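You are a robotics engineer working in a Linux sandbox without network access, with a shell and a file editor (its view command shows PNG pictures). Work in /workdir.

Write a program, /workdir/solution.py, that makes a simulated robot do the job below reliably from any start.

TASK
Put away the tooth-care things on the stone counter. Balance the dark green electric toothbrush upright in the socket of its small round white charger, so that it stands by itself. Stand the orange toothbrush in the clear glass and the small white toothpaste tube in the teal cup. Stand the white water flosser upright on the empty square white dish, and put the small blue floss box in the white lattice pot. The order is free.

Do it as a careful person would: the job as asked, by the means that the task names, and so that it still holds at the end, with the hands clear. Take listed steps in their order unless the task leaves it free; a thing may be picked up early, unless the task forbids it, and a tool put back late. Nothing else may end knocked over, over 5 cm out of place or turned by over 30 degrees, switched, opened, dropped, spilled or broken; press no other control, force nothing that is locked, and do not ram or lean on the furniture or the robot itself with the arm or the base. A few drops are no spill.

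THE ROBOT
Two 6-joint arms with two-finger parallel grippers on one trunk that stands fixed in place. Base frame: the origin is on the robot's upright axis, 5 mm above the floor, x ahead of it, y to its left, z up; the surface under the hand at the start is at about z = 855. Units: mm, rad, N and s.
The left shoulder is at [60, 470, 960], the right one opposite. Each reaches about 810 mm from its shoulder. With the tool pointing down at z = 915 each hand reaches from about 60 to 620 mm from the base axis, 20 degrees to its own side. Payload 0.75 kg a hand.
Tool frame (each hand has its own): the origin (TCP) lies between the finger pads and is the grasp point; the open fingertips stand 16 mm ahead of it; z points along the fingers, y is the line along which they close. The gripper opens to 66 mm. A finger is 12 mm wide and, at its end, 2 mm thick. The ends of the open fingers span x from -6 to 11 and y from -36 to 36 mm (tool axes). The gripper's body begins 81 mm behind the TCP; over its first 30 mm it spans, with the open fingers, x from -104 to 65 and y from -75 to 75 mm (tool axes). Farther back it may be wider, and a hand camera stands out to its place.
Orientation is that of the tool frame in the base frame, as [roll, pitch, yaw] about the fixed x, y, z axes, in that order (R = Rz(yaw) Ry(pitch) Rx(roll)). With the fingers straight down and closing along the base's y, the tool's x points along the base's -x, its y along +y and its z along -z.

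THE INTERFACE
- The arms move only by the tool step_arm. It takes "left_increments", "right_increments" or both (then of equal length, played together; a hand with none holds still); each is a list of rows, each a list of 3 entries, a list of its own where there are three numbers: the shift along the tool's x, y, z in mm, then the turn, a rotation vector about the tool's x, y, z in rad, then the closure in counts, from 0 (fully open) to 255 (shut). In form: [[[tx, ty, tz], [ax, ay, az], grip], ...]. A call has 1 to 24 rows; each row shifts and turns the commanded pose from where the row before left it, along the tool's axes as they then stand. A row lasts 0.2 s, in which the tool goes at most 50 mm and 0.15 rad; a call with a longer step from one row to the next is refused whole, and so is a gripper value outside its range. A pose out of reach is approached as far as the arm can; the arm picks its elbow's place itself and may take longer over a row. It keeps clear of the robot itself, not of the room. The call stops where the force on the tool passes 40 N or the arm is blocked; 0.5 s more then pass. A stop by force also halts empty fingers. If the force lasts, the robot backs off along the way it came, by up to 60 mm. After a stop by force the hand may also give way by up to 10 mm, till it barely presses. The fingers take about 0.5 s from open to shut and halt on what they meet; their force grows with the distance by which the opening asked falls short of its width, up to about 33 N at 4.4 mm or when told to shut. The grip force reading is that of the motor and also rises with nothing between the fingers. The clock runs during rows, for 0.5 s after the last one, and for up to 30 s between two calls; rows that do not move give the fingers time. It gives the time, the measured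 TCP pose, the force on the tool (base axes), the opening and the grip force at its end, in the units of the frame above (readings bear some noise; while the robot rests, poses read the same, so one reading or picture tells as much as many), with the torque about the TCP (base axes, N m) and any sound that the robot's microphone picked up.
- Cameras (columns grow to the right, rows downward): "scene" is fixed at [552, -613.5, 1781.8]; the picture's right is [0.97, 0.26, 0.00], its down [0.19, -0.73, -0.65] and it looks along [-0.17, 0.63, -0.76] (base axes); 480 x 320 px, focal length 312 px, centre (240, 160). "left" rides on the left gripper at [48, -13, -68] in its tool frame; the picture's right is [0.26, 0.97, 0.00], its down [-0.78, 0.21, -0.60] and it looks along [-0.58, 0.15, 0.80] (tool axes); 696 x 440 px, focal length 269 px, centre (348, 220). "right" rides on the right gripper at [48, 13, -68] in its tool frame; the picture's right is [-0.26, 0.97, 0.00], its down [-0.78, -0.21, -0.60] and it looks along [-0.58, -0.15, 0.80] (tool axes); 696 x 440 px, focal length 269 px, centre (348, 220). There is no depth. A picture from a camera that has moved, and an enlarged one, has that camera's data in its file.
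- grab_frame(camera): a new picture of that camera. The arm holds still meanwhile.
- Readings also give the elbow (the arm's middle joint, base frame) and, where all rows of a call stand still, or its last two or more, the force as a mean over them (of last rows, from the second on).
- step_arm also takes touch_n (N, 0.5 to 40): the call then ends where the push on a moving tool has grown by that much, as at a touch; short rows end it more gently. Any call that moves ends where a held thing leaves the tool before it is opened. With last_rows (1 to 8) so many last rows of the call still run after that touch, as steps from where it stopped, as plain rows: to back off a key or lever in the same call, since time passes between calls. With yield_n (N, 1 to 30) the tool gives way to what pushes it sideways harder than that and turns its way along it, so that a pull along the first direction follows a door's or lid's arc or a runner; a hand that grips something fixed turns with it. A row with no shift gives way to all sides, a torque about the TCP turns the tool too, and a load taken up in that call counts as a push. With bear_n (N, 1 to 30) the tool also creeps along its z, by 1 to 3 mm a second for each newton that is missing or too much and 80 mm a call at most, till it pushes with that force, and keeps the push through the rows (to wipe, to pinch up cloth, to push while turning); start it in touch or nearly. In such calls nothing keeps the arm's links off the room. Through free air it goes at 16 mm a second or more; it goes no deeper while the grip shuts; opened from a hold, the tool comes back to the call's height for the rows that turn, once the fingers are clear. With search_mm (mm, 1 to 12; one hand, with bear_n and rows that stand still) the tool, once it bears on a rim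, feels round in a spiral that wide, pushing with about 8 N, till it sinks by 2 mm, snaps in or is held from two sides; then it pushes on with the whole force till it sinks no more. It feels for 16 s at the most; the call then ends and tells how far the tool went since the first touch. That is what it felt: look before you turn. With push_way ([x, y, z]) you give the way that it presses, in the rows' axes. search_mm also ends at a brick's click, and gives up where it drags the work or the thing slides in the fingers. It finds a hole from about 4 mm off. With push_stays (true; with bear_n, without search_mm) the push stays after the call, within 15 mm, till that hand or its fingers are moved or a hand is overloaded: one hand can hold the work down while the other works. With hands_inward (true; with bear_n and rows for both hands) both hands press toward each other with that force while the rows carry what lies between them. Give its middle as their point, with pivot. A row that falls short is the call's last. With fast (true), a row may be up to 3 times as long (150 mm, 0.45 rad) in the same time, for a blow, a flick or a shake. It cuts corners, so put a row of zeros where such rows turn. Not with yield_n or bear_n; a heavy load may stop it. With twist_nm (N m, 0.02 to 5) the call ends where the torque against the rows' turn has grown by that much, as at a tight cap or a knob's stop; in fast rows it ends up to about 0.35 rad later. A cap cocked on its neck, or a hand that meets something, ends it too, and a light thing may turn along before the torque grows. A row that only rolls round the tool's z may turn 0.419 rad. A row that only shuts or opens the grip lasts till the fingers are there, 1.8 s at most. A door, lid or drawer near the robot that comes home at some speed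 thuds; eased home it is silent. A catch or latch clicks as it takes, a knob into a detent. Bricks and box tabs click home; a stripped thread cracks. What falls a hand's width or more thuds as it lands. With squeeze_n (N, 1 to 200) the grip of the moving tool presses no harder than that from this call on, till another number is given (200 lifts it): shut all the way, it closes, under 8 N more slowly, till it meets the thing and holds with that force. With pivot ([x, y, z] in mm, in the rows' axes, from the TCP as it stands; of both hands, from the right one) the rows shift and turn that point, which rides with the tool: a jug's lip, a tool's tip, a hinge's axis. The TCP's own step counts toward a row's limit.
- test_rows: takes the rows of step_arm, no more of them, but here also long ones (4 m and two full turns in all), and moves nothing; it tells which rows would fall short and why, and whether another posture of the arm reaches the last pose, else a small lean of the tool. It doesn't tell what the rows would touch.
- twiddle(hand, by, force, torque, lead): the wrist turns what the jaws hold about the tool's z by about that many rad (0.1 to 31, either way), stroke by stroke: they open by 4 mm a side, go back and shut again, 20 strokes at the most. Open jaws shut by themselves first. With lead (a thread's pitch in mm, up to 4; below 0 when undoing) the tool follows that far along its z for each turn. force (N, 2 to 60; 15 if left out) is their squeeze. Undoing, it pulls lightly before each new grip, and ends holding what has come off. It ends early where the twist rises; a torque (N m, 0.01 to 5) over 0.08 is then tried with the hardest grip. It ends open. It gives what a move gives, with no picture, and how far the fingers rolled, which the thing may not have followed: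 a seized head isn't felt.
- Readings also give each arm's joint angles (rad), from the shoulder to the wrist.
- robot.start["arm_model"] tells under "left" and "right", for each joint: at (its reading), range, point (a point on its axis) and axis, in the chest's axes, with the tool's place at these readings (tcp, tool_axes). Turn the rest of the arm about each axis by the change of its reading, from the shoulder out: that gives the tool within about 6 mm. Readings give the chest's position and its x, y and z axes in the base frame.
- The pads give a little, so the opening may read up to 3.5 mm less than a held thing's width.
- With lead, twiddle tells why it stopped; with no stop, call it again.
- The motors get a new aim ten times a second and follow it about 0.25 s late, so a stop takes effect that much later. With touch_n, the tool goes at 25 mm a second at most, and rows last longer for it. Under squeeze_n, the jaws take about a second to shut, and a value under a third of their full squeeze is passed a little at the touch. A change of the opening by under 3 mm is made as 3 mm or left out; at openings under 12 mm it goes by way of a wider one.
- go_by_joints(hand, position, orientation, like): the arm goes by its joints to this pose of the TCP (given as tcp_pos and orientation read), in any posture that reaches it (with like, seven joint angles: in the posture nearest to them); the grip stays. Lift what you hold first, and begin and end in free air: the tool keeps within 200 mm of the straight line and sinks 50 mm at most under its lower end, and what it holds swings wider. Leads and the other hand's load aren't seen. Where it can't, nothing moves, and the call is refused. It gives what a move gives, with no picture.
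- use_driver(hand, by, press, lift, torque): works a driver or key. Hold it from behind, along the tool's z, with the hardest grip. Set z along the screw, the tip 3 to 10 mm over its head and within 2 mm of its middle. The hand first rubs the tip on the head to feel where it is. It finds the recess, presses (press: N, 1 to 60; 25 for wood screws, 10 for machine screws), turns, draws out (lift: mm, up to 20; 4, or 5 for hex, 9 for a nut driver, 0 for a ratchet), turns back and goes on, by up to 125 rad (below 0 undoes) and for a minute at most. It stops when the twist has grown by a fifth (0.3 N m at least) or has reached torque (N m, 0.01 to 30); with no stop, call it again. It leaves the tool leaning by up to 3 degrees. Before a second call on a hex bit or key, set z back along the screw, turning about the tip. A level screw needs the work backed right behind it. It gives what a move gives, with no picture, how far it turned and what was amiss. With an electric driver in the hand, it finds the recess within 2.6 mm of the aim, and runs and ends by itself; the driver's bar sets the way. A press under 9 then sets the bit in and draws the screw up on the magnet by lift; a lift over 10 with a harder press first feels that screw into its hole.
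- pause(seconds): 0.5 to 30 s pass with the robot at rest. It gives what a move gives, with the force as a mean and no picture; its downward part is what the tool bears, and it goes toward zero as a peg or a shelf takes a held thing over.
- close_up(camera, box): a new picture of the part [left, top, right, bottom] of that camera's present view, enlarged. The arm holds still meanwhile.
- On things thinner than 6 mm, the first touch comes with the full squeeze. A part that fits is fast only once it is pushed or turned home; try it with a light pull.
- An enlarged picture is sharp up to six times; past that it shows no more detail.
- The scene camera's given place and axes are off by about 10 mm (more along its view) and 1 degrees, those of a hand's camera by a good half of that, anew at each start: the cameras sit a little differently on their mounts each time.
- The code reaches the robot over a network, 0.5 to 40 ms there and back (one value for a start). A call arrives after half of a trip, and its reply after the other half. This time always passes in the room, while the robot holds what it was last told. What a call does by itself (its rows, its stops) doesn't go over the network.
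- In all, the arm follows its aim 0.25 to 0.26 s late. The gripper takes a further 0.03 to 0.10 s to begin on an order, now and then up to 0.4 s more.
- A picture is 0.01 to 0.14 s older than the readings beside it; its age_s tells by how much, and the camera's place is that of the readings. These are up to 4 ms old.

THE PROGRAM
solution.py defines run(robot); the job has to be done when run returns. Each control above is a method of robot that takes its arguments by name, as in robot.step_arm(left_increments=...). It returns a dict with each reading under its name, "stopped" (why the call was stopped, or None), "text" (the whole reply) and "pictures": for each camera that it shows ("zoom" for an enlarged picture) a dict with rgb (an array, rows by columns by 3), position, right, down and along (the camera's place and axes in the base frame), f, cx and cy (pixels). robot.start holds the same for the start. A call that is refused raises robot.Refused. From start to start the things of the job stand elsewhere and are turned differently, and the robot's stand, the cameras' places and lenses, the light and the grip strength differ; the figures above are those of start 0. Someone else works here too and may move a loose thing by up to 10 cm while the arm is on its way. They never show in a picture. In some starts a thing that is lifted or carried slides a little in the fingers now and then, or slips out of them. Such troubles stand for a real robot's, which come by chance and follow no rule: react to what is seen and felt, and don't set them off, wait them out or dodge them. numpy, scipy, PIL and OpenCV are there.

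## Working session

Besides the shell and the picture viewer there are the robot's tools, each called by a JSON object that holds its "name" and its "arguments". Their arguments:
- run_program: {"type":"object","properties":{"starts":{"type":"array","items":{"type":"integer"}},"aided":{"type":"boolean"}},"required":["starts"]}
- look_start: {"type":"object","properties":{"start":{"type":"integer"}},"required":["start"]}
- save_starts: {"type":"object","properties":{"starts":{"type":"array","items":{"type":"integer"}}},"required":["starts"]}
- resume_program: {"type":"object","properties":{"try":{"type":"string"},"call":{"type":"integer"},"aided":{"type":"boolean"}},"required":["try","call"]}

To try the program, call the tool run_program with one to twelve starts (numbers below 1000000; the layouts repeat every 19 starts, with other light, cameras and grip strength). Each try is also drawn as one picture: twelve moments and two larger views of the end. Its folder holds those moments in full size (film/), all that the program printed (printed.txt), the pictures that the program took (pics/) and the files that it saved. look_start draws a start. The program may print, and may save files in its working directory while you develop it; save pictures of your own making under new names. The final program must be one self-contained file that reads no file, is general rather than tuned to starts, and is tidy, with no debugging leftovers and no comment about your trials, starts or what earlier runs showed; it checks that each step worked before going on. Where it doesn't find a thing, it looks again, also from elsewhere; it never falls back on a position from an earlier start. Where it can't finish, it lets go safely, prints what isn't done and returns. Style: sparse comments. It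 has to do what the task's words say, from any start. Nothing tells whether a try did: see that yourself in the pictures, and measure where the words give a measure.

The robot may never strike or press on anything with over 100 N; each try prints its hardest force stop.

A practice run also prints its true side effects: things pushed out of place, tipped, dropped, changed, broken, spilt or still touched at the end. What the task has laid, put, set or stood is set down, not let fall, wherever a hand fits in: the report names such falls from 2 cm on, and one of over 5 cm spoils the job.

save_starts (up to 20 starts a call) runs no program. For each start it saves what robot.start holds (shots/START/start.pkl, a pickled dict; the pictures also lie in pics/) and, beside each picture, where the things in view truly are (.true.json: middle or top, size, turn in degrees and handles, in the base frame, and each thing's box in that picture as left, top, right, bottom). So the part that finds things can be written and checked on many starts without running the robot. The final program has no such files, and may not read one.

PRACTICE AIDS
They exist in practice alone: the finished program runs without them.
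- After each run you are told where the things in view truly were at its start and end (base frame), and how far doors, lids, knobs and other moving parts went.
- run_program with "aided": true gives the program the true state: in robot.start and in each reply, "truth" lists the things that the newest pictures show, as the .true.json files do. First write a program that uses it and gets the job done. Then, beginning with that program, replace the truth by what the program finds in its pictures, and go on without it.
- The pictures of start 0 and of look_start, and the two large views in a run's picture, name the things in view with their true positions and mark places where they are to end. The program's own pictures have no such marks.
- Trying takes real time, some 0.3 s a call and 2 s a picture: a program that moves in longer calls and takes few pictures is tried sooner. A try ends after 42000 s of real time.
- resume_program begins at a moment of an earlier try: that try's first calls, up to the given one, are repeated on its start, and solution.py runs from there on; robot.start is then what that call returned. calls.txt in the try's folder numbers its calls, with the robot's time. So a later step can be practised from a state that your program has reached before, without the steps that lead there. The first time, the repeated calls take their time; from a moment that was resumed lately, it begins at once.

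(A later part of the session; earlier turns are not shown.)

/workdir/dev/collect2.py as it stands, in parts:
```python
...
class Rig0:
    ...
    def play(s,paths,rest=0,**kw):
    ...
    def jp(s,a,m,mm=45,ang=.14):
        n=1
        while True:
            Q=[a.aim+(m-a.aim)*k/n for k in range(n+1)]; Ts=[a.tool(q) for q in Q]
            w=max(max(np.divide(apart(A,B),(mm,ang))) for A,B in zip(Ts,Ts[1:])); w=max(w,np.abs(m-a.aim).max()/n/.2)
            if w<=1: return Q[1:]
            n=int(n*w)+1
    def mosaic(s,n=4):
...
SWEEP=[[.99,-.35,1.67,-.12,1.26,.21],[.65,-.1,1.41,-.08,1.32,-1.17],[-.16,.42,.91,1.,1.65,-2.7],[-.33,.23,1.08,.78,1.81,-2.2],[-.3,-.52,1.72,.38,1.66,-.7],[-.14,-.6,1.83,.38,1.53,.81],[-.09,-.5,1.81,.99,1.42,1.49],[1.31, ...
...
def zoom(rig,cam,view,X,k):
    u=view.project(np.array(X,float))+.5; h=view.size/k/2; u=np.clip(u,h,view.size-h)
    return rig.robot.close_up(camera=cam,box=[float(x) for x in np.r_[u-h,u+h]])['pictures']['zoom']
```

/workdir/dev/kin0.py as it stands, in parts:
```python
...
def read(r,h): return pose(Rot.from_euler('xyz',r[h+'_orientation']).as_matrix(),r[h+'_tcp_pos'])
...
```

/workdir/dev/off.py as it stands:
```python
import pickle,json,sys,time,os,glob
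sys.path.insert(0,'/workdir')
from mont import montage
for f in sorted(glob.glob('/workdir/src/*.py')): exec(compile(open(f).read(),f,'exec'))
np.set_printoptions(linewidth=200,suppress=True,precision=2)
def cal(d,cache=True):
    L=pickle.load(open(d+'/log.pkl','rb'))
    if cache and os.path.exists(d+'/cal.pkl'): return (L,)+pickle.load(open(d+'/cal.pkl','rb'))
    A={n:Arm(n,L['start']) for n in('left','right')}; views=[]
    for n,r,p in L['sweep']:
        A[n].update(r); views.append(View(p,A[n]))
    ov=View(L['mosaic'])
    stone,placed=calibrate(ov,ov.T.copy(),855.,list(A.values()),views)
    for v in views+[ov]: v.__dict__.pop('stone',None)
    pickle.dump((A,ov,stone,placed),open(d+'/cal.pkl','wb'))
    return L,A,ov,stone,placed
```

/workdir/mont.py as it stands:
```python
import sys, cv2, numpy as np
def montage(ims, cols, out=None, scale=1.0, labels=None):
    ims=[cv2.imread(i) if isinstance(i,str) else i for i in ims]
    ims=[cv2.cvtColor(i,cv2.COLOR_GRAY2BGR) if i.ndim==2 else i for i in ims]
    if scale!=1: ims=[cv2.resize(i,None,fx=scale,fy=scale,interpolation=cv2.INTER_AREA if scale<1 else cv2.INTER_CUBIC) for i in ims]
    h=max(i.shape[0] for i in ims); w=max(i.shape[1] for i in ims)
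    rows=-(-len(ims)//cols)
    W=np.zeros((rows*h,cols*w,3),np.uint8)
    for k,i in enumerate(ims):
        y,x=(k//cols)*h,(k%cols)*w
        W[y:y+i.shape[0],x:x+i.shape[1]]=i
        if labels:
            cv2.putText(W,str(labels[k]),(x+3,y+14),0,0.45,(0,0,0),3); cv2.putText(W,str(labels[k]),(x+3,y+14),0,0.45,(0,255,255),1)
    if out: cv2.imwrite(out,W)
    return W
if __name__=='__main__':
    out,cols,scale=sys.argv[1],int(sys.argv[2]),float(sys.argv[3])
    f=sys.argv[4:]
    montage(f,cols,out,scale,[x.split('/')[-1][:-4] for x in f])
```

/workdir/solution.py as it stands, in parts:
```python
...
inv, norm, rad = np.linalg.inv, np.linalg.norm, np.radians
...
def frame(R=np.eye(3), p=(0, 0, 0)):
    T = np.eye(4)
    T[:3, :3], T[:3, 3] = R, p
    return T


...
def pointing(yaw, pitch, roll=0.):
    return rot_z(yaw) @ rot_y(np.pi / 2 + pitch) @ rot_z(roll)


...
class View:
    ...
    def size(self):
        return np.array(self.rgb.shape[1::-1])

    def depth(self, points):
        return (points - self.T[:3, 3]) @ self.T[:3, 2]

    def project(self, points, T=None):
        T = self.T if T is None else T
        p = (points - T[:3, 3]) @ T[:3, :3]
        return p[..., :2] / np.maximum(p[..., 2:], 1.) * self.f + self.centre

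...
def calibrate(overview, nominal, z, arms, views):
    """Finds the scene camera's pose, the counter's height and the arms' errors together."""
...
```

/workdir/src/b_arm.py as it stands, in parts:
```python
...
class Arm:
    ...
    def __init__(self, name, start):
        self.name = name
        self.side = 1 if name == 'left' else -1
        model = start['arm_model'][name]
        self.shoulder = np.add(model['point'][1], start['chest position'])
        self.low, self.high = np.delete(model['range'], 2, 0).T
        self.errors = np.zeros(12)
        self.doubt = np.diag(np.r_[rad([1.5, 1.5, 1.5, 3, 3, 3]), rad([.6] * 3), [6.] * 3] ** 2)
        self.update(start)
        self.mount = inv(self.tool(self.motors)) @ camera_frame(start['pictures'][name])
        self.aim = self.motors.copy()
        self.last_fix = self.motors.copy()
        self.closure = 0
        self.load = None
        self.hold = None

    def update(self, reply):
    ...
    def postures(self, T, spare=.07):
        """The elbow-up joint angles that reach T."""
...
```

View /workdir/v/a.png

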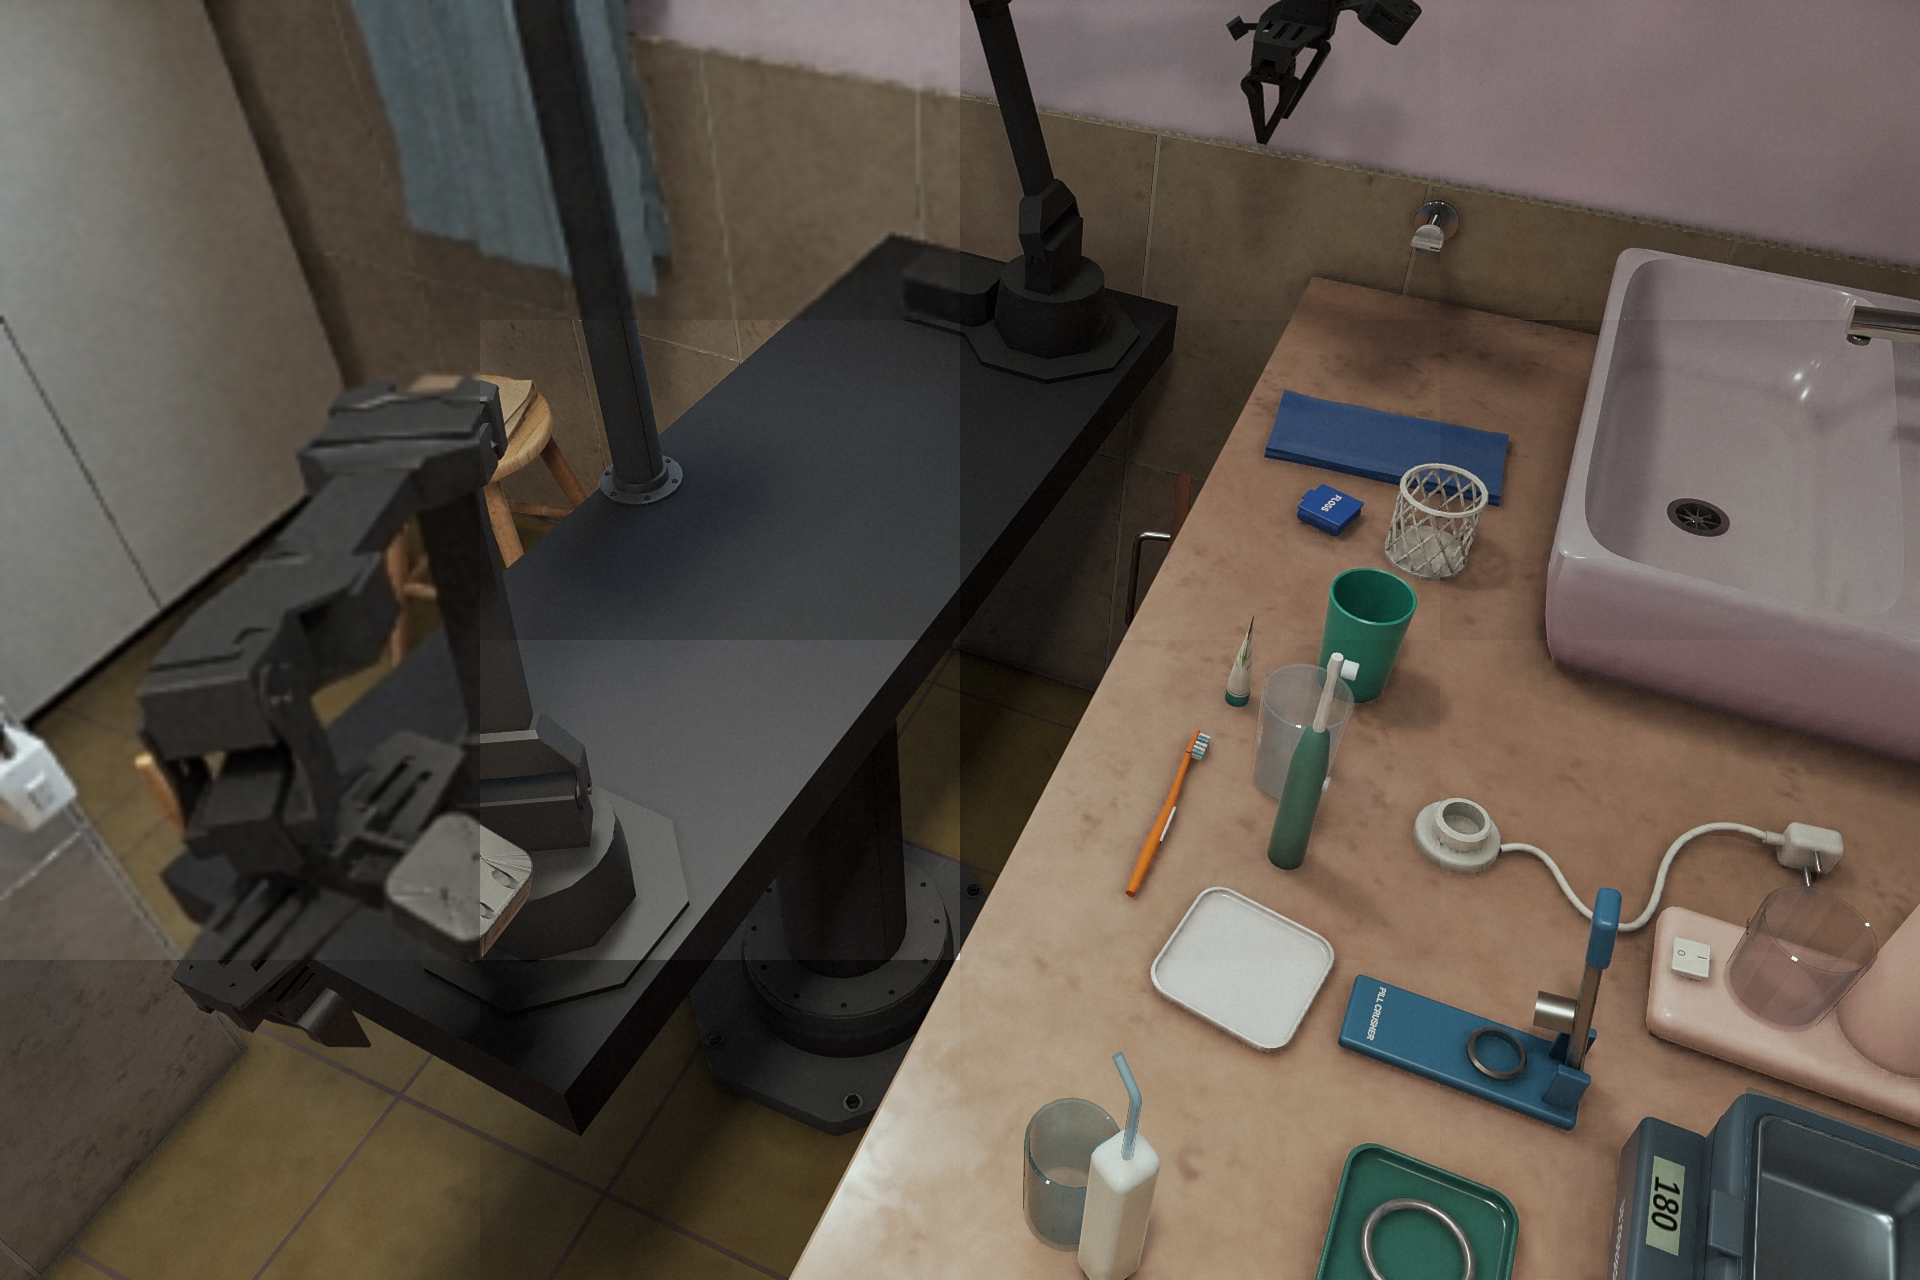

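View /workdir/v/b.png

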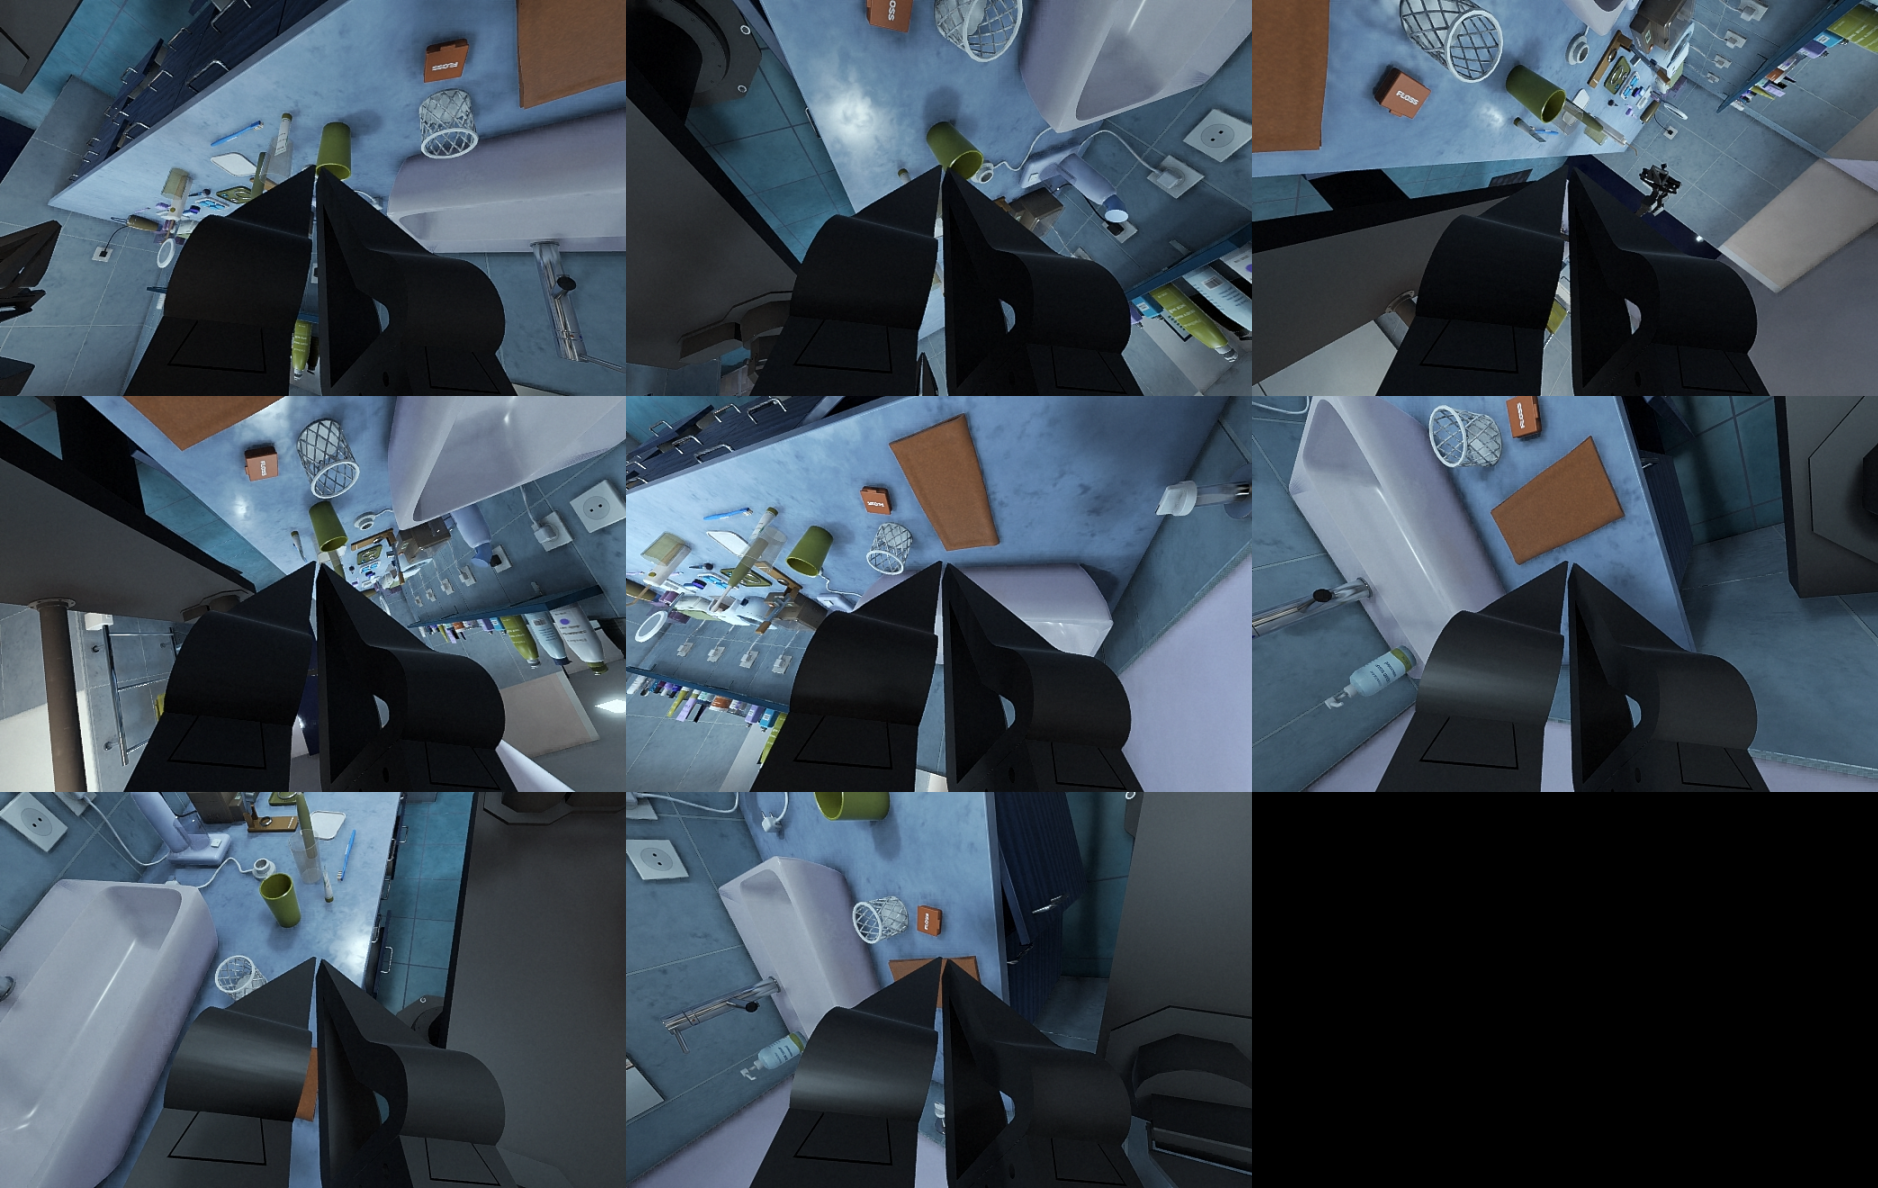

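```bash
cd /workdir && df -h . | tail -1; cut -c1-150 runs/005_start12/printed.txt | head -70
```

```text
/dev/vda        252G  1.7G   80G   3% /
start aim    0   0   0   0   0   0  q    1.0   1.7  -9.7 -14.5   9.8  11.3  dp    0.8   0.7   1.8  tau   -0.3  -3.5  -3.5   0.0  -1.2   0.1
rest  aim    0   0   0   0   0   0  q    1.1   1.9  -9.4 -14.7   9.4  11.5  dp    0.8   0.7   1.7  tau   -0.7  -3.5  -3.4  -0.1  -1.1   0.0
rest  aim    0   0   0   0   0   0  q    1.1   1.9  -9.4 -14.7   9.4  11.5  dp    0.8   0.7   1.7  tau   -0.4  -3.2  -3.4  -0.0  -1.2   0.1
all   aim    2   2   2   2   2   2  q    1.3   1.7  -5.9 -13.3   6.4  10.6  dp    1.3   1.7   3.0  tau    0.2  -2.2  -2.3  -0.1  -1.1  -0.1
all   aim    4   4   4   4   4   4  q    5.6   3.0   0.0  -8.2   5.9  12.6  dp    0.4   0.2   2.1  tau    0.4  -2.7  -1.9   0.0  -0.5  -0.0
all   aim    6   6   6   6   6   6  q    5.7   3.9   2.0   7.0   5.2   4.3  dp    0.6  -0.1   3.2  tau    0.4  -3.0  -3.3  -0.0  -1.4  -0.1
all   aim    8   8   8   8   8   8  q    5.7   5.8   3.5   7.0   6.7   4.3  dp    1.2   1.1   3.5  tau   -0.4  -3.0  -3.1   0.0  -1.4   0.0
all   aim   10  10  10  10  10  10  q    7.9   7.5   4.4   3.0   9.1   8.2  dp    1.5   1.6   4.1  tau   -1.2  -3.4  -3.2  -0.1  -1.4   0.1
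all   aim   12  12  12  12  12  12  q    9.8  10.2   4.4   2.7  18.5  11.7  dp    1.0   2.0   3.4  tau   -0.4  -2.4  -2.0  -0.1  -0.8  -0.1
rest  aim   12  12  12  12  12  12  q   10.2  11.2   3.7   2.0  19.8  13.0  dp    1.0   1.9   3.0  tau   -0.6  -2.4  -1.8  -0.2  -0.7  -0.1
all   aim   10  10  10  10  10  10  q   10.2  11.2   3.7   2.0  19.8  13.0  dp    0.2   0.7   0.6  tau   -0.6  -1.6  -0.5  -0.0   0.0   0.0
all   aim    8   8   8   8   8   8  q    9.9  11.6   4.7   4.0  12.0  11.9  dp    0.2  -0.8  -1.2  tau    0.2  -2.7  -3.7  -0.1  -1.4  -0.1
all   aim    6   6   6   6   6   6  q    8.3  11.0   5.1   4.9  16.1   6.8  dp   -1.1  -1.0  -4.0  tau    0.5   1.0   3.7   0.2   1.9   0.1
all   aim    4   4   4   4   4   4  q    5.2  11.5   5.0   2.4  16.6   3.3  dp   -1.3  -0.2  -6.7  tau    0.2   1.1   3.3  -0.0   2.0  -0.0
all   aim    2   2   2   2   2   2  q    3.3  11.8   2.8 -10.7   7.0  12.1  dp    0.3   0.5  -6.8  tau   -0.1   0.7   2.1   0.0   1.3   0.1
all   aim    0   0   0  -0   0   0  q    3.1  10.9  -1.1 -10.2  11.3   8.3  dp   -0.4  -0.6  -7.6  tau    1.4   1.0   2.8   0.2   1.6  -0.1
all   aim   -2  -2  -2  -2  -2  -2  q    2.1  11.0  -1.2 -10.1   6.2   7.4  dp   -0.4  -1.5  -9.2  tau    0.1   1.4   2.4   0.2   1.1   0.1
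all   aim   -4  -4  -4  -4  -4  -4  q   -1.7  11.7  -4.2  -8.5   1.0  -1.0  dp    0.7  -1.1  -9.9  tau    0.5  -0.3  -1.5  -0.0  -0.7  -0.1
all   aim   -6  -6  -6  -6  -6  -6  q   -5.4  11.6  -3.7  -3.0  -1.0  -7.8  dp    0.5  -0.9 -12.1  tau    0.8   2.3   3.0   0.1   1.2  -0.0
all   aim   -8  -8  -8  -8  -8  -8  q   -7.4  11.2  -4.6  -2.7  -0.8 -11.5  dp    0.2  -1.0 -13.9  tau    0.8   2.0   4.0   0.1   2.1   0.0
all   aim  -10 -10 -10 -10 -10 -10  q   -9.6  11.5  -8.1  -7.8  -1.5 -16.7  dp    0.7  -0.7 -14.8  tau    0.6   2.1   3.1   0.2   1.7   0.1
all   aim  -12 -12 -12 -12 -12 -12  q  -11.2  11.4 -11.4  -8.2  -1.8 -18.4  dp    0.8  -1.1 -15.6  tau    0.4   3.1   4.4   0.0   1.9  -0.1
rest  aim  -12 -12 -12 -12 -12 -12  q  -11.8  11.3 -12.2  -7.8  -2.5 -18.7  dp    1.1  -0.9 -15.1  tau    0.6   3.5   4.8   0.0   2.0  -0.0
all   aim   -6  -6  -6  -6  -6  -6  q  -10.3  11.2 -10.3  -7.0  -6.0 -17.6  dp    3.2   1.8  -8.2  tau   -0.6  -1.8  -4.3  -0.2  -2.0  -0.1
all   aim    0   0   0  -0   0  -0  q   -4.0  11.6 -10.3  -0.9   4.5  -7.7  dp    3.0   1.6  -2.9  tau   -0.1  -0.7  -0.8  -0.1  -0.5  -0.1
all   aim    6   6   6   6   6   6  q    3.6  11.3  -4.8  -0.4   7.4   3.5  dp    2.8   1.3   1.5  tau   -0.5  -2.7  -3.0  -0.2  -1.5  -0.1
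rest  aim    6   6   6   6   6   6  q    3.9  11.5  -4.8   1.2   8.8   2.6  dp    2.5   1.0   1.2  tau   -0.3  -2.5  -2.9  -0.1  -1.4  -0.1
all   aim    0   0   0  -0   0  -0  q    3.3  11.3  -4.3  -0.4   7.0   2.0  dp    0.4  -2.1  -5.8  tau    0.0   0.2   0.3   0.1   0.4   0.1
all   aim   -6  -6  -6  -6  -6  -6  q   -3.3  11.1 -10.2 -11.5   4.0  -1.9  dp    0.9  -1.3  -9.7  tau    0.5   1.1   2.0   0.0   1.2  -0.0
all   aim  -12 -12 -12 -12 -12 -12  q   -7.6  11.2 -11.0 -24.3   1.6   1.0  dp    0.2  -1.4 -16.2  tau    0.4   3.4   4.2   0.1   2.1   0.0
all   aim  -18 -18 -18 -18 -18 -18  q  -15.2  10.6 -23.1 -22.1   0.5 -13.1  dp    1.4  -1.7 -17.5  tau    0.3   3.0   2.6  -0.0   1.2  -0.1
all   aim  -24 -24 -24 -24 -24 -24  q  -21.6  11.2 -25.5 -25.9  -6.9 -22.0  dp    1.9  -1.8 -22.8  tau    0.2   3.6   1.9   0.2   0.6   0.1
rest  aim  -24 -24 -24 -24 -24 -24  q  -21.6  10.9 -25.2 -26.7  -9.0 -23.4  dp    2.1  -1.8 -22.5  tau    0.3   4.3   2.5   0.2   0.9   0.1
up    aim    0 -11 -85  -1  96   2  q   -2.3  10.8 -82.4  -9.8  97.7   3.0  dp    2.6   1.7 -14.1  tau    0.2   3.1   4.3  -0.1   1.8  -0.1
z25   aim    0 -10 -70  -1  79   1  q   -1.9  11.3 -81.2  -7.8  87.4   4.2  dp    3.7   0.8  -8.4  tau   -0.1  -1.7  -4.7  -0.1  -2.4  -0.0
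z20   aim    0  -8 -55  -1  63   1  q   -2.0  10.7 -64.9  -7.7  70.2   4.1  dp    3.3   1.0  -7.8  tau    0.2  -1.8  -4.1  -0.0  -2.0  -0.1
z15   aim    0  -7 -41  -1  47   1  q   -2.2  11.2 -48.8  -7.1  52.0   3.0  dp    3.2   1.1  -7.6  tau    0.2  -2.0  -4.3  -0.0  -2.2  -0.0
z10   aim    0  -5 -27  -1  32   1  q   -2.0  11.3 -39.8  -7.6  46.4   4.0  dp    2.4   1.3  -5.8  tau   -0.6  -1.6  -4.0   0.0  -2.0   0.1
z8    aim    0  -4 -21  -0  25   0  q   -1.9  11.4 -38.7  -8.3  41.5   4.1  dp    2.9   1.2  -3.6  tau   -0.1  -2.2  -4.0  -0.0  -1.8   0.0
z6    aim    0  -3 -16  -0  19   0  q   -1.4  11.1 -30.9 -10.4  35.7   6.5  dp    2.3   1.3  -4.1  tau   -0.6  -1.3  -3.2  -0.0  -1.5   0.1
z4    aim    0  -2 -11  -0  13   0  q   -1.3  11.5 -26.0  -9.5  28.3   4.8  dp    2.4   1.1  -3.4  tau   -0.2  -2.4  -4.0  -0.0  -1.7   0.0
z2    aim    0  -1  -5  -0   6   0  q   -1.3  11.7 -20.9  -9.5  21.9   4.8  dp    2.4   1.1  -2.8  tau   -0.2  -2.2  -3.6  -0.1  -1.5  -0.0
z0    aim    0   0   0   0   0   0  q   -1.4  11.2 -16.5  -9.0  16.4   3.8  dp    2.3   1.1  -1.7  tau   -0.5  -2.3  -3.7  -0.1  -1.6  -0.0
z2    aim    0  -1  -5  -0   6   0  q   -1.1  11.3 -16.6  -9.2  16.4   4.1  dp    2.3   1.0  -3.7  tau   -0.5  -1.4  -2.9  -0.0  -1.6   0.0
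z4    aim    0  -2 -11  -0  13   0  q   -0.7  11.3 -16.7 -10.3  17.6   6.0  dp    2.1   0.9  -5.8  tau   -0.7  -0.3  -1.0  -0.0  -0.8   0.1
z6    aim    0  -3 -16  -0  19   0  q   -0.2  11.4 -16.7 -12.2  26.4   8.7  dp    1.0   1.2  -9.2  tau   -0.4   2.0   3.0  -0.1   1.2  -0.0
z8    aim    0  -4 -21  -0  25   0  q   -0.3  11.3 -21.0 -11.8  34.2   7.8  dp    0.7   1.2 -10.4  tau    0.0   2.6   3.9  -0.0   1.8  -0.0
z10   aim    0  -5 -27  -1  32   1  q   -0.4  11.8 -24.8 -13.0  39.0   9.1  dp    0.9   1.4 -11.7  tau   -0.3   2.2   4.4  -0.0   2.0   0.0
z15   aim    0  -7 -41  -1  47   1  q   -0.5  10.6 -37.7 -13.0  53.1   9.0  dp    1.1   1.4 -12.3  tau   -0.1   3.3   5.2   0.0   2.4   0.0
z20   aim    0  -8 -55  -1  63   1  q   -0.4  11.1 -45.2 -12.2  65.8   8.5  dp    0.7   1.4 -16.2  tau   -0.4   3.1   4.4  -0.1   1.9  -0.0
down  aim    0   0   0   0   0   0  q   -0.2  11.5 -11.3 -11.3  14.7   7.0  dp    1.5   0.9  -3.9  tau   -0.2  -2.2  -3.9  -0.1  -1.7  -0.0
y1    aim   -2  -1   1   3  -0  -4  q   -0.1  11.2 -10.5 -10.0  12.4   7.2  dp    1.6  -0.3  -3.7  tau    0.6  -2.4  -3.9   0.1  -1.6  -0.0
y2    aim   -4  -2   3   7  -1  -8  q   -0.8  11.2  -8.0  -6.9  10.9   4.1  dp    1.4  -1.2  -4.7  tau    0.8  -1.9  -3.9   0.1  -1.7  -0.0
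y3    aim   -7  -3   4  10  -1 -13  q   -5.7  11.1  -8.1   1.2  11.1  -5.2  dp    2.0  -0.3  -4.6  tau    0.5  -1.7  -2.8   0.0  -1.2  -0.0
y4    aim   -9  -4   6  13  -2 -17  q   -5.7  11.1  -8.1   1.2  11.1  -5.2  dp    2.0  -1.3  -4.6  tau    0.7  -1.6  -2.9   0.1  -1.2  -0.1
y3    aim   -7  -3   4  10  -1 -13  q   -5.7  11.1  -8.1   1.2  11.1  -5.2  dp    2.0  -0.3  -4.6  tau    0.3  -1.8  -3.2   0.1  -1.4   0.0
y2    aim   -4  -2   3   7  -1  -8  q   -5.8  11.2  -8.5  -2.4  12.0  -3.0  dp    2.0   1.2  -4.6  tau   -0.2  -1.3  -2.9   0.0  -1.3   0.1
y1    aim   -2  -1   1   3  -0  -4  q   -5.4  11.4  -8.6  -2.8  12.0  -2.3  dp    2.0   2.0  -4.6  tau   -1.0  -0.6  -0.8  -0.1  -0.2   0.1
y0    aim    0   0   0   0   0   0  q   -1.2  11.5  -8.5  -9.6  11.8   4.9  dp    1.5   1.3  -4.7  tau   -0.0  -1.3  -1.6   0.0  -0.6   0.0
x1    aim   -1   3  -5   1   1  -1  q   -1.2  11.5  -8.5  -9.6  11.8   4.9  dp    0.5   1.3  -4.7  tau    0.0  -0.3   0.5  -0.0   0.5  -0.0
x2    aim   -1   7  -9   2   3  -2  q   -1.3  11.6 -11.0  -9.5  14.0   4.8  dp   -0.3   1.3  -4.0  tau    0.1   1.8   5.3   0.0   2.7   0.0
x3    aim   -2  10 -14   3   5  -4  q   -1.2  13.4 -17.8  -9.5  15.2   4.9  dp   -0.1   0.9  -2.2  tau   -0.0   1.8   5.7   0.0   3.0   0.0
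x4    aim   -3  13 -19   4   6  -5  q   -1.4  16.1 -20.3  -9.5  14.9   4.7  dp   -0.4   0.8  -2.6  tau    0.5   1.2   5.4   0.0   2.9  -0.0
x3    aim   -2  10 -14   3   5  -4  q   -1.4  15.9 -19.9  -9.5  14.8   4.7  dp    0.5   0.8  -2.7  tau   -0.1   0.9   4.2  -0.1   2.2  -0.1
x2    aim   -1   7  -9   2   3  -2  q   -1.4  15.9 -19.9  -9.5  14.8   4.7  dp    1.5   0.8  -2.7  tau   -1.1  -1.0   0.1  -0.2   0.4  -0.0
x1    aim   -1   3  -5   1   1  -1  q   -1.4  16.0 -19.7  -9.5  14.6   4.7  dp    2.5   0.8  -2.8  tau   -0.5  -2.8  -4.1  -0.1  -1.7   0.0
x0    aim    0   0   0   0   0   0  q   -1.2  15.5 -14.5 -10.5  14.8   6.6  dp    2.6   1.1  -4.9  tau   -0.5  -1.5  -3.8  -0.1  -1.8  -0.0
```

```bash
cd /workdir && cat > build.sh <<'E'
#!/bin/bash
# concatenates src (+ dev extras) into solution.py
cd /workdir; cat src/*.py "$@" > solution.py; python3 -c "import ast;ast.parse(open('solution.py').read())" && wc -l solution.py
E
chmod +x build.sh
sed -i 's/rad(\[.6\] \* 3), \[6.\] \* 3\]/rad([.6] * 3), 6, 6, 15]/' src/b_arm.py
cat > dev/run4.py <<'E'

def run(robot):
    np.set_printoptions(linewidth=200,suppress=True,precision=1)
    rig=Rig0(robot); log={'start':robot.start,'shots':[],'sweep':[]}; L,R=rig.arms
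    t0=time.time()
    log['mosaic']=rig.mosaic(); ov=View(log['mosaic']); views=[]
    for k,q in enumerate(SWEEP):
        for a in rig.arms: a.closure=0 if k<4 else 255
        r=rig.play({a:rig.jp(a,np.array(q)) for a in rig.arms},1)
        for a in rig.arms:
            p=robot.grab_frame(camera=a.name)['pictures'][a.name]; views.append(View(p,a)); log['sweep'].append((a.name,r,p))
    pickle.dump(log,open('log.pkl','wb'))
    stone,placed=calibrate(ov,ov.T.copy(),855.,rig.arms,views)
    print('cal',round(time.time()-t0),round(stone.z,1),len(placed))
    truth={t['name']:t for r in [robot.start]+[s[1] for s in log['sweep']] for t in r.get('truth',[])}
    names=['electric toothbrush','toothbrush charger','toothbrush','tooth glass','toothpaste tube','rinsing cup','water flosser','tablet dish','dental floss box','lattice pot']
    def go(d):
        return rig.play({a:rig.jp(a,a.postures(T)[0]-a.offset) for a,T in d.items()},1)
    def zooms(cam,v,far):
        out={}
        for n in names:
            if n not in truth: continue
            X=np.array(truth[n].get('centre',truth[n].get('top'))); u=v.project(X); d=v.depth(X)
            if d>50 and norm(X-v.T[:3,3])<far and (u>0).all() and (u<v.size).all():
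                k=np.clip(v.size[1]/(v.f*(max(max(truth[n]['size']),70)+90)/d),1.2,6)
                out[n]=zoom(rig,cam,v,X,k)
        return out
    for yl,yr in((90,-450),(270,-270),(450,-90)):
        go({a:frame(pointing(0 if abs(y)>400 else -a.side*.35,rad(80),0),[330,y,1170]) for a,y in((L,yl),(R,yr))})
        for a in rig.arms:
            r=robot.grab_frame(camera=a.name); p=r['pictures'][a.name]
            truth.update({t['name']:t for t in r.get('truth',[])})
            log['shots'].append((a.name,rig.last,p,zooms(a.name,View(p,a),620)))
    sc=View(robot.start['pictures']['scene']); sc.T=ov.T
    log['scene']=zooms('scene',sc,5000); log['truth']=truth
    pickle.dump(log,open('log.pkl','wb')); print(round(time.time()-t0),[n for n in names if n not in truth])
E
./build.sh dev/collect2.py dev/run4.py
cat > /tmp/t.py <<'E'
exec(open('/workdir/dev/off.py').read())
L,A,ov,stone,placed=cal('runs/004_start12')
for a in A.values():
  for y in (90,270,450): print(a.postures(frame(pointing(0 if abs(y)>400 else -a.side*.35,rad(80),0),[330,y*a.side,1170])))
E
python3 /tmp/t.py
```

```text
438 solution.py
[array([ 1.  ,  0.46,  0.52, -0.12,  2.01,  0.59])]
[array([ 0.67, -0.13,  1.35, -0.06,  1.75,  0.31])]
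[array([ 0.09, -0.34,  1.56, -0.02,  1.75,  0.08])]
[array([ 1.  ,  0.46,  0.53, -0.12,  2.01,  0.59])]
[array([ 0.67, -0.13,  1.35, -0.06,  1.75,  0.31])]
[array([ 0.08, -0.34,  1.56, -0.01,  1.75,  0.08])]
```

{"name": "run_program", "arguments": {"starts": [19,20,21,22], "aided": true}}

```text
start 19: the program ran to its end; ended at 47 s after 96 calls; force stops 0; side effects: none; picture: runs/006_start19/film.png
truly, at the start (base frame, mm): electric toothbrush middle [568.0, 121.0, 966.0], turned 83.0 degrees; toothbrush charger top [696.0, 176.0, 867.0], turned -97.0 degrees; toothbrush middle [472.0, 134.0, 860.0], turned 83.0 degrees; tooth glass middle [485.0, 280.0, 905.0], turned -100.0 degrees; toothpaste tube middle [539.0, 360.0, 898.0], turned -3.0 degrees; rinsing cup middle [626.0, 365.0, 905.0], turned 140.0 degrees; water flosser middle [502.0, -266.0, 972.0], turned -104.0 degrees; tablet dish middle [550.0, -36.0, 859.0], turned -89.0 degrees; dental floss box middle [484.0, 442.0, 862.0], turned 88.0 degrees; lattice pot middle [635.0, 478.0, 895.0], turned -14.0 degrees; blue dental floss lid middle [484.0, 442.0, 871.0], turned to -0.0 degrees (shut 0.0, open 120.0); nail gel brush middle [592.0, -602.0, 861.0], turned 87.0 degrees; make-up sponge middle [561.0, -674.0, 867.0]; make-up brush middle [592.0, -335.0, 870.0], turned 85.0 degrees
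truly, at the end (base frame, mm): electric toothbrush middle [568.0, 121.0, 966.0], turned 83.0 degrees; toothbrush charger top [696.0, 176.0, 867.0], turned -97.0 degrees; toothbrush middle [472.0, 134.0, 860.0], turned 83.0 degrees; tooth glass middle [485.0, 280.0, 905.0], turned -100.0 degrees; toothpaste tube middle [539.0, 360.0, 898.0], turned -3.0 degrees; rinsing cup middle [626.0, 365.0, 905.0], turned 140.0 degrees; water flosser middle [502.0, -266.0, 972.0], turned -104.0 degrees; tablet dish middle [550.0, -36.0, 859.0], turned -89.0 degrees; dental floss box middle [484.0, 442.0, 862.0], turned 88.0 degrees; lattice pot middle [635.0, 478.0, 895.0], turned -14.0 degrees; water flosser button middle [513.0, -268.0, 980.0], slid to -0.0 (shut 0.0, open 3.0); blue dental floss lid middle [484.0, 442.0, 871.0], turned to -0.0 degrees (shut 0.0, open 120.0)
truly, parts that move: blue dental floss lid turns from 0 (shut) to 120 (open) degrees: -0 at the start, -0 to -0 on the way, -0 at the end; electric toothbrush button slides from 0 (shut) to 2 (open) mm: -0 at the start, -0 to -0 on the way, -0 at the end; brush head turns from -40 (shut) to 40 (open) degrees: -40 at the start, -40 to -40 on the way, -40 at the end; water flosser button slides from 0 (shut) to 3 (open) mm: -0 at the start, -0 to -0 on the way, -0 at the end
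cal 53 853.7 16
94 []

start 20: the program ran to its end; ended at 47 s after 96 calls; force stops 0; side effects: none; picture: runs/006_start20/film.png
truly, at the start (base frame, mm): electric toothbrush middle [577.0, 20.0, 973.0], turned 94.0 degrees; toothbrush charger top [691.0, 99.0, 874.0], turned -86.0 degrees; toothbrush middle [479.0, 15.0, 866.0], turned 94.0 degrees; tooth glass middle [590.0, 115.0, 912.0], turned -171.0 degrees; toothpaste tube middle [384.0, 257.0, 905.0], turned -1.0 degrees; rinsing cup middle [568.0, 222.0, 912.0], turned 1.0 degrees; water flosser middle [442.0, -206.0, 979.0], turned 61.0 degrees; tablet dish middle [580.0, -138.0, 866.0], turned -179.0 degrees; dental floss box middle [480.0, 359.0, 868.0], turned 153.0 degrees; lattice pot middle [579.0, 348.0, 902.0], turned 22.0 degrees; brush head middle [587.0, 21.0, 1075.0], turned to -40.0 degrees (shut -40.0, open 40.0); blue dental floss lid middle [481.0, 359.0, 878.0], turned to -0.0 degrees (shut 0.0, open 120.0)
truly, at the end (base frame, mm): electric toothbrush middle [577.0, 20.0, 973.0], turned 94.0 degrees; toothbrush charger top [691.0, 99.0, 874.0], turned -86.0 degrees; toothbrush middle [479.0, 15.0, 866.0], turned 94.0 degrees; tooth glass middle [590.0, 115.0, 912.0], turned -171.0 degrees; toothpaste tube middle [384.0, 257.0, 905.0], turned -1.0 degrees; rinsing cup middle [568.0, 222.0, 912.0], turned 1.0 degrees; water flosser middle [442.0, -206.0, 979.0], turned 61.0 degrees; tablet dish middle [580.0, -138.0, 866.0], turned -179.0 degrees; dental floss box middle [480.0, 359.0, 868.0], turned 153.0 degrees; lattice pot middle [579.0, 348.0, 902.0], turned 22.0 degrees; blue dental floss lid middle [481.0, 359.0, 878.0], turned to -0.0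 degrees (shut 0.0, open 120.0); polishing cloth middle [493.0, 585.0, 867.0], its own corners [[622.0, 542.0, 865.0], [620.0, 546.0, 870.0], [382.0, 514.0, 870.0], [384.0, 509.0, 865.0]], 52% lying open
truly, parts that move: brush head turns from -40 (shut) to 40 (open) degrees: -40 at the start, -40 to -40 on the way, -40 at the end; blue dental floss lid turns from 0 (shut) to 120 (open) degrees: -0 at the start, -0 to -0 on the way, -0 at the end; electric toothbrush button slides from 0 (shut) to 2 (open) mm: -0 at the start, -0 to -0 on the way, -0 at the end; water flosser button slides from 0 (shut) to 3 (open) mm: -0 at the start, -0 to -0 on the way, -0 at the end
cal 56 860.7 16
97 []

start 21: the program ran to its end; ended at 48 s after 99 calls; force stops 0; side effects: none; picture: runs/006_start21/film.png
truly, at the start (base frame, mm): electric toothbrush middle [524.0, -44.0, 965.0], turned 87.0 degrees; toothbrush charger top [648.0, 19.0, 866.0], turned -93.0 degrees; toothbrush middle [427.0, -37.0, 859.0], turned 87.0 degrees; tooth glass middle [551.0, 42.0, 904.0], turned 146.0 degrees; toothpaste tube middle [411.0, 164.0, 897.0], turned 69.0 degrees; rinsing cup middle [527.0, 156.0, 904.0], turned 106.0 degrees; water flosser middle [543.0, -342.0, 971.0], turned -143.0 degrees; tablet dish middle [510.0, -163.0, 858.0], turned -74.0 degrees; dental floss box middle [374.0, 286.0, 861.0], turned -110.0 degrees; lattice pot middle [548.0, 303.0, 897.0], turned 56.0 degrees; blue dental floss lid middle [373.0, 286.0, 870.0], turned to -0.0 degrees (shut 0.0, open 120.0); make-up brush middle [577.0, -498.0, 869.0], turned 89.0 degrees; nail gel brush middle [595.0, -764.0, 860.0], turned 91.0 degrees; make-up sponge middle [568.0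, -837.0, 866.0]
truly, at the end (base frame, mm): electric toothbrush middle [524.0, -44.0, 965.0], turned 87.0 degrees; toothbrush charger top [648.0, 19.0, 866.0], turned -93.0 degrees; toothbrush middle [427.0, -37.0, 859.0], turned 87.0 degrees; tooth glass middle [551.0, 42.0, 904.0], turned 146.0 degrees; toothpaste tube middle [411.0, 164.0, 897.0], turned 69.0 degrees; rinsing cup middle [527.0, 156.0, 904.0], turned 106.0 degrees; water flosser middle [543.0, -342.0, 971.0], turned -143.0 degrees; tablet dish middle [510.0, -163.0, 858.0], turned -74.0 degrees; dental floss box middle [374.0, 286.0, 861.0], turned -110.0 degrees; lattice pot middle [548.0, 303.0, 897.0], turned 56.0 degrees; blue dental floss lid middle [373.0, 286.0, 870.0], turned to -0.0 degrees (shut 0.0, open 120.0); polishing cloth middle [515.0, 526.0, 860.0], its own corners [[637.0, 467.0, 857.0], [636.0, 471.0, 863.0], [396.0, 470.0, 863.0], [397.0, 465.0, 857.0]], 52% lying open; water flosser button middle [550.0, -351.0, 979.0], slid to -0.0 (shut 0.0, open 3.0); pill crusher lever middle [721.0, -175.0, 984.0], turned to 0.0 degrees (shut 0.0, open 80.0); counter stop valve middle [500.0, 805.0, 954.0], turned to 90.0 degrees (shut 0.0, open 90.0); toothbrush charger middle [648.0, 19.0, 868.0], turned -93.0 degrees
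truly, parts that move: blue dental floss lid turns from 0 (shut) to 120 (open) degrees: -0 at the start, -0 to -0 on the way, -0 at the end; brush head turns from -40 (shut) to 40 (open) degrees: -40 at the start, -40 to -40 on the way, -40 at the end; electric toothbrush button slides from 0 (shut) to 2 (open) mm: -0 at the start, -0 to -0 on the way, -0 at the end; water flosser button slides from 0 (shut) to 3 (open) mm: -0 at the start, -0 to -0 on the way, -0 at the end; pill crusher lever turns from 0 (shut) to 80 (open) degrees: 0 at the start, 0 to 0 on the way, 0 at the end; counter stop valve turns from 0 (shut) to 90 (open) degrees: 90 at the start, 90 to 90 on the way, 90 at the end
cal 58 855.4 16
99 []

start 22: the program ran to its end; ended at 48 s after 98 calls; force stops 0; side effects: none; picture: runs/006_start22/film.png
truly, at the start (base frame, mm): electric toothbrush middle [520.0, -148.0, 971.0], turned 87.0 degrees; toothbrush charger top [643.0, -85.0, 872.0], turned -93.0 degrees; toothbrush middle [423.0, -141.0, 865.0], turned 87.0 degrees; tooth glass middle [539.0, -70.0, 910.0], turned 83.0 degrees; toothpaste tube middle [371.0, 59.0, 904.0], turned 8.0 degrees; rinsing cup middle [485.0, 36.0, 910.0], turned -105.0 degrees; water flosser middle [512.0, -430.0, 977.0], turned -38.0 degrees; tablet dish middle [506.0, -270.0, 864.0], turned 1.0 degrees; dental floss box middle [445.0, 292.0, 867.0], turned 179.0 degrees; lattice pot middle [438.0, 169.0, 902.0], turned 28.0 degrees; brush head middle [530.0, -149.0, 1073.0], turned to -40.0 degrees (shut -40.0, open 40.0); water flosser button middle [518.0, -421.0, 985.0], slid to -0.0 (shut 0.0, open 3.0); blue dental floss lid middle [445.0, 290.0, 883.0], turned to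 18.8 degrees (shut 0.0, open 120.0); toothbrush charger middle [643.0, -85.0, 874.0], turned -93.0 degrees; pill crusher lever middle [717.0, -279.0, 990.0], turned to 0.0 degrees (shut 0.0, open 80.0)
truly, at the end (base frame, mm): electric toothbrush middle [520.0, -148.0, 971.0], turned 87.0 degrees; toothbrush charger top [643.0, -85.0, 872.0], turned -93.0 degrees; toothbrush middle [423.0, -141.0, 865.0], turned 87.0 degrees; tooth glass middle [539.0, -70.0, 910.0], turned 83.0 degrees; toothpaste tube middle [371.0, 59.0, 904.0], turned 8.0 degrees; rinsing cup middle [485.0, 36.0, 910.0], turned -105.0 degrees; water flosser middle [512.0, -430.0, 977.0], turned -38.0 degrees; tablet dish middle [506.0, -270.0, 864.0], turned 1.0 degrees; dental floss box middle [445.0, 292.0, 867.0], turned 179.0 degrees; lattice pot middle [438.0, 169.0, 902.0], turned 28.0 degrees; brush head middle [530.0, -149.0, 1073.0], turned to -40.0 degrees (shut -40.0, open 40.0); blue dental floss lid middle [445.0, 290.0, 883.0], turned to 18.8 degrees (shut 0.0, open 120.0); polishing cloth middle [511.0, 422.0, 866.0], its own corners [[633.0, 364.0, 863.0], [632.0, 368.0, 869.0], [392.0, 367.0, 869.0], [393.0, 362.0, 863.0]], 52% lying open; counter stop valve middle [496.0, 701.0, 960.0], turned to 90.0 degrees (shut 0.0, open 90.0); water flosser button middle [518.0, -421.0, 985.0], slid to -0.0 (shut 0.0, open 3.0); toothbrush charger middle [643.0, -85.0, 874.0], turned -93.0 degrees
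truly, parts that move: brush head turns from -40 (shut) to 40 (open) degrees: -40 at the start, -40 to -40 on the way, -40 at the end; water flosser button slides from 0 (shut) to 3 (open) mm: -0 at the start, -0 to -0 on the way, -0 at the end; blue dental floss lid turns from 0 (shut) to 120 (open) degrees: 18.8 at the start, 18.8 to 18.8 on the way, 18.8 at the end; pill crusher lever turns from 0 (shut) to 80 (open) degrees: 0 at the start, 0 to 0 on the way, 0 at the end; electric toothbrush button slides from 0 (shut) to 2 (open) mm: -0 at the start, -0 to -0 on the way, -0 at the end; counter stop valve turns from 0 (shut) to 90 (open) degrees: 90 at the start, 90 to 90 on the way, 90 at the end
cal 61 860.4 16
104 []
```

```bash
ls /workdir/runs
```

```text
002_start7
003_start0
004_start12
005_start12
006_start19
006_start20
006_start21
006_start22
```

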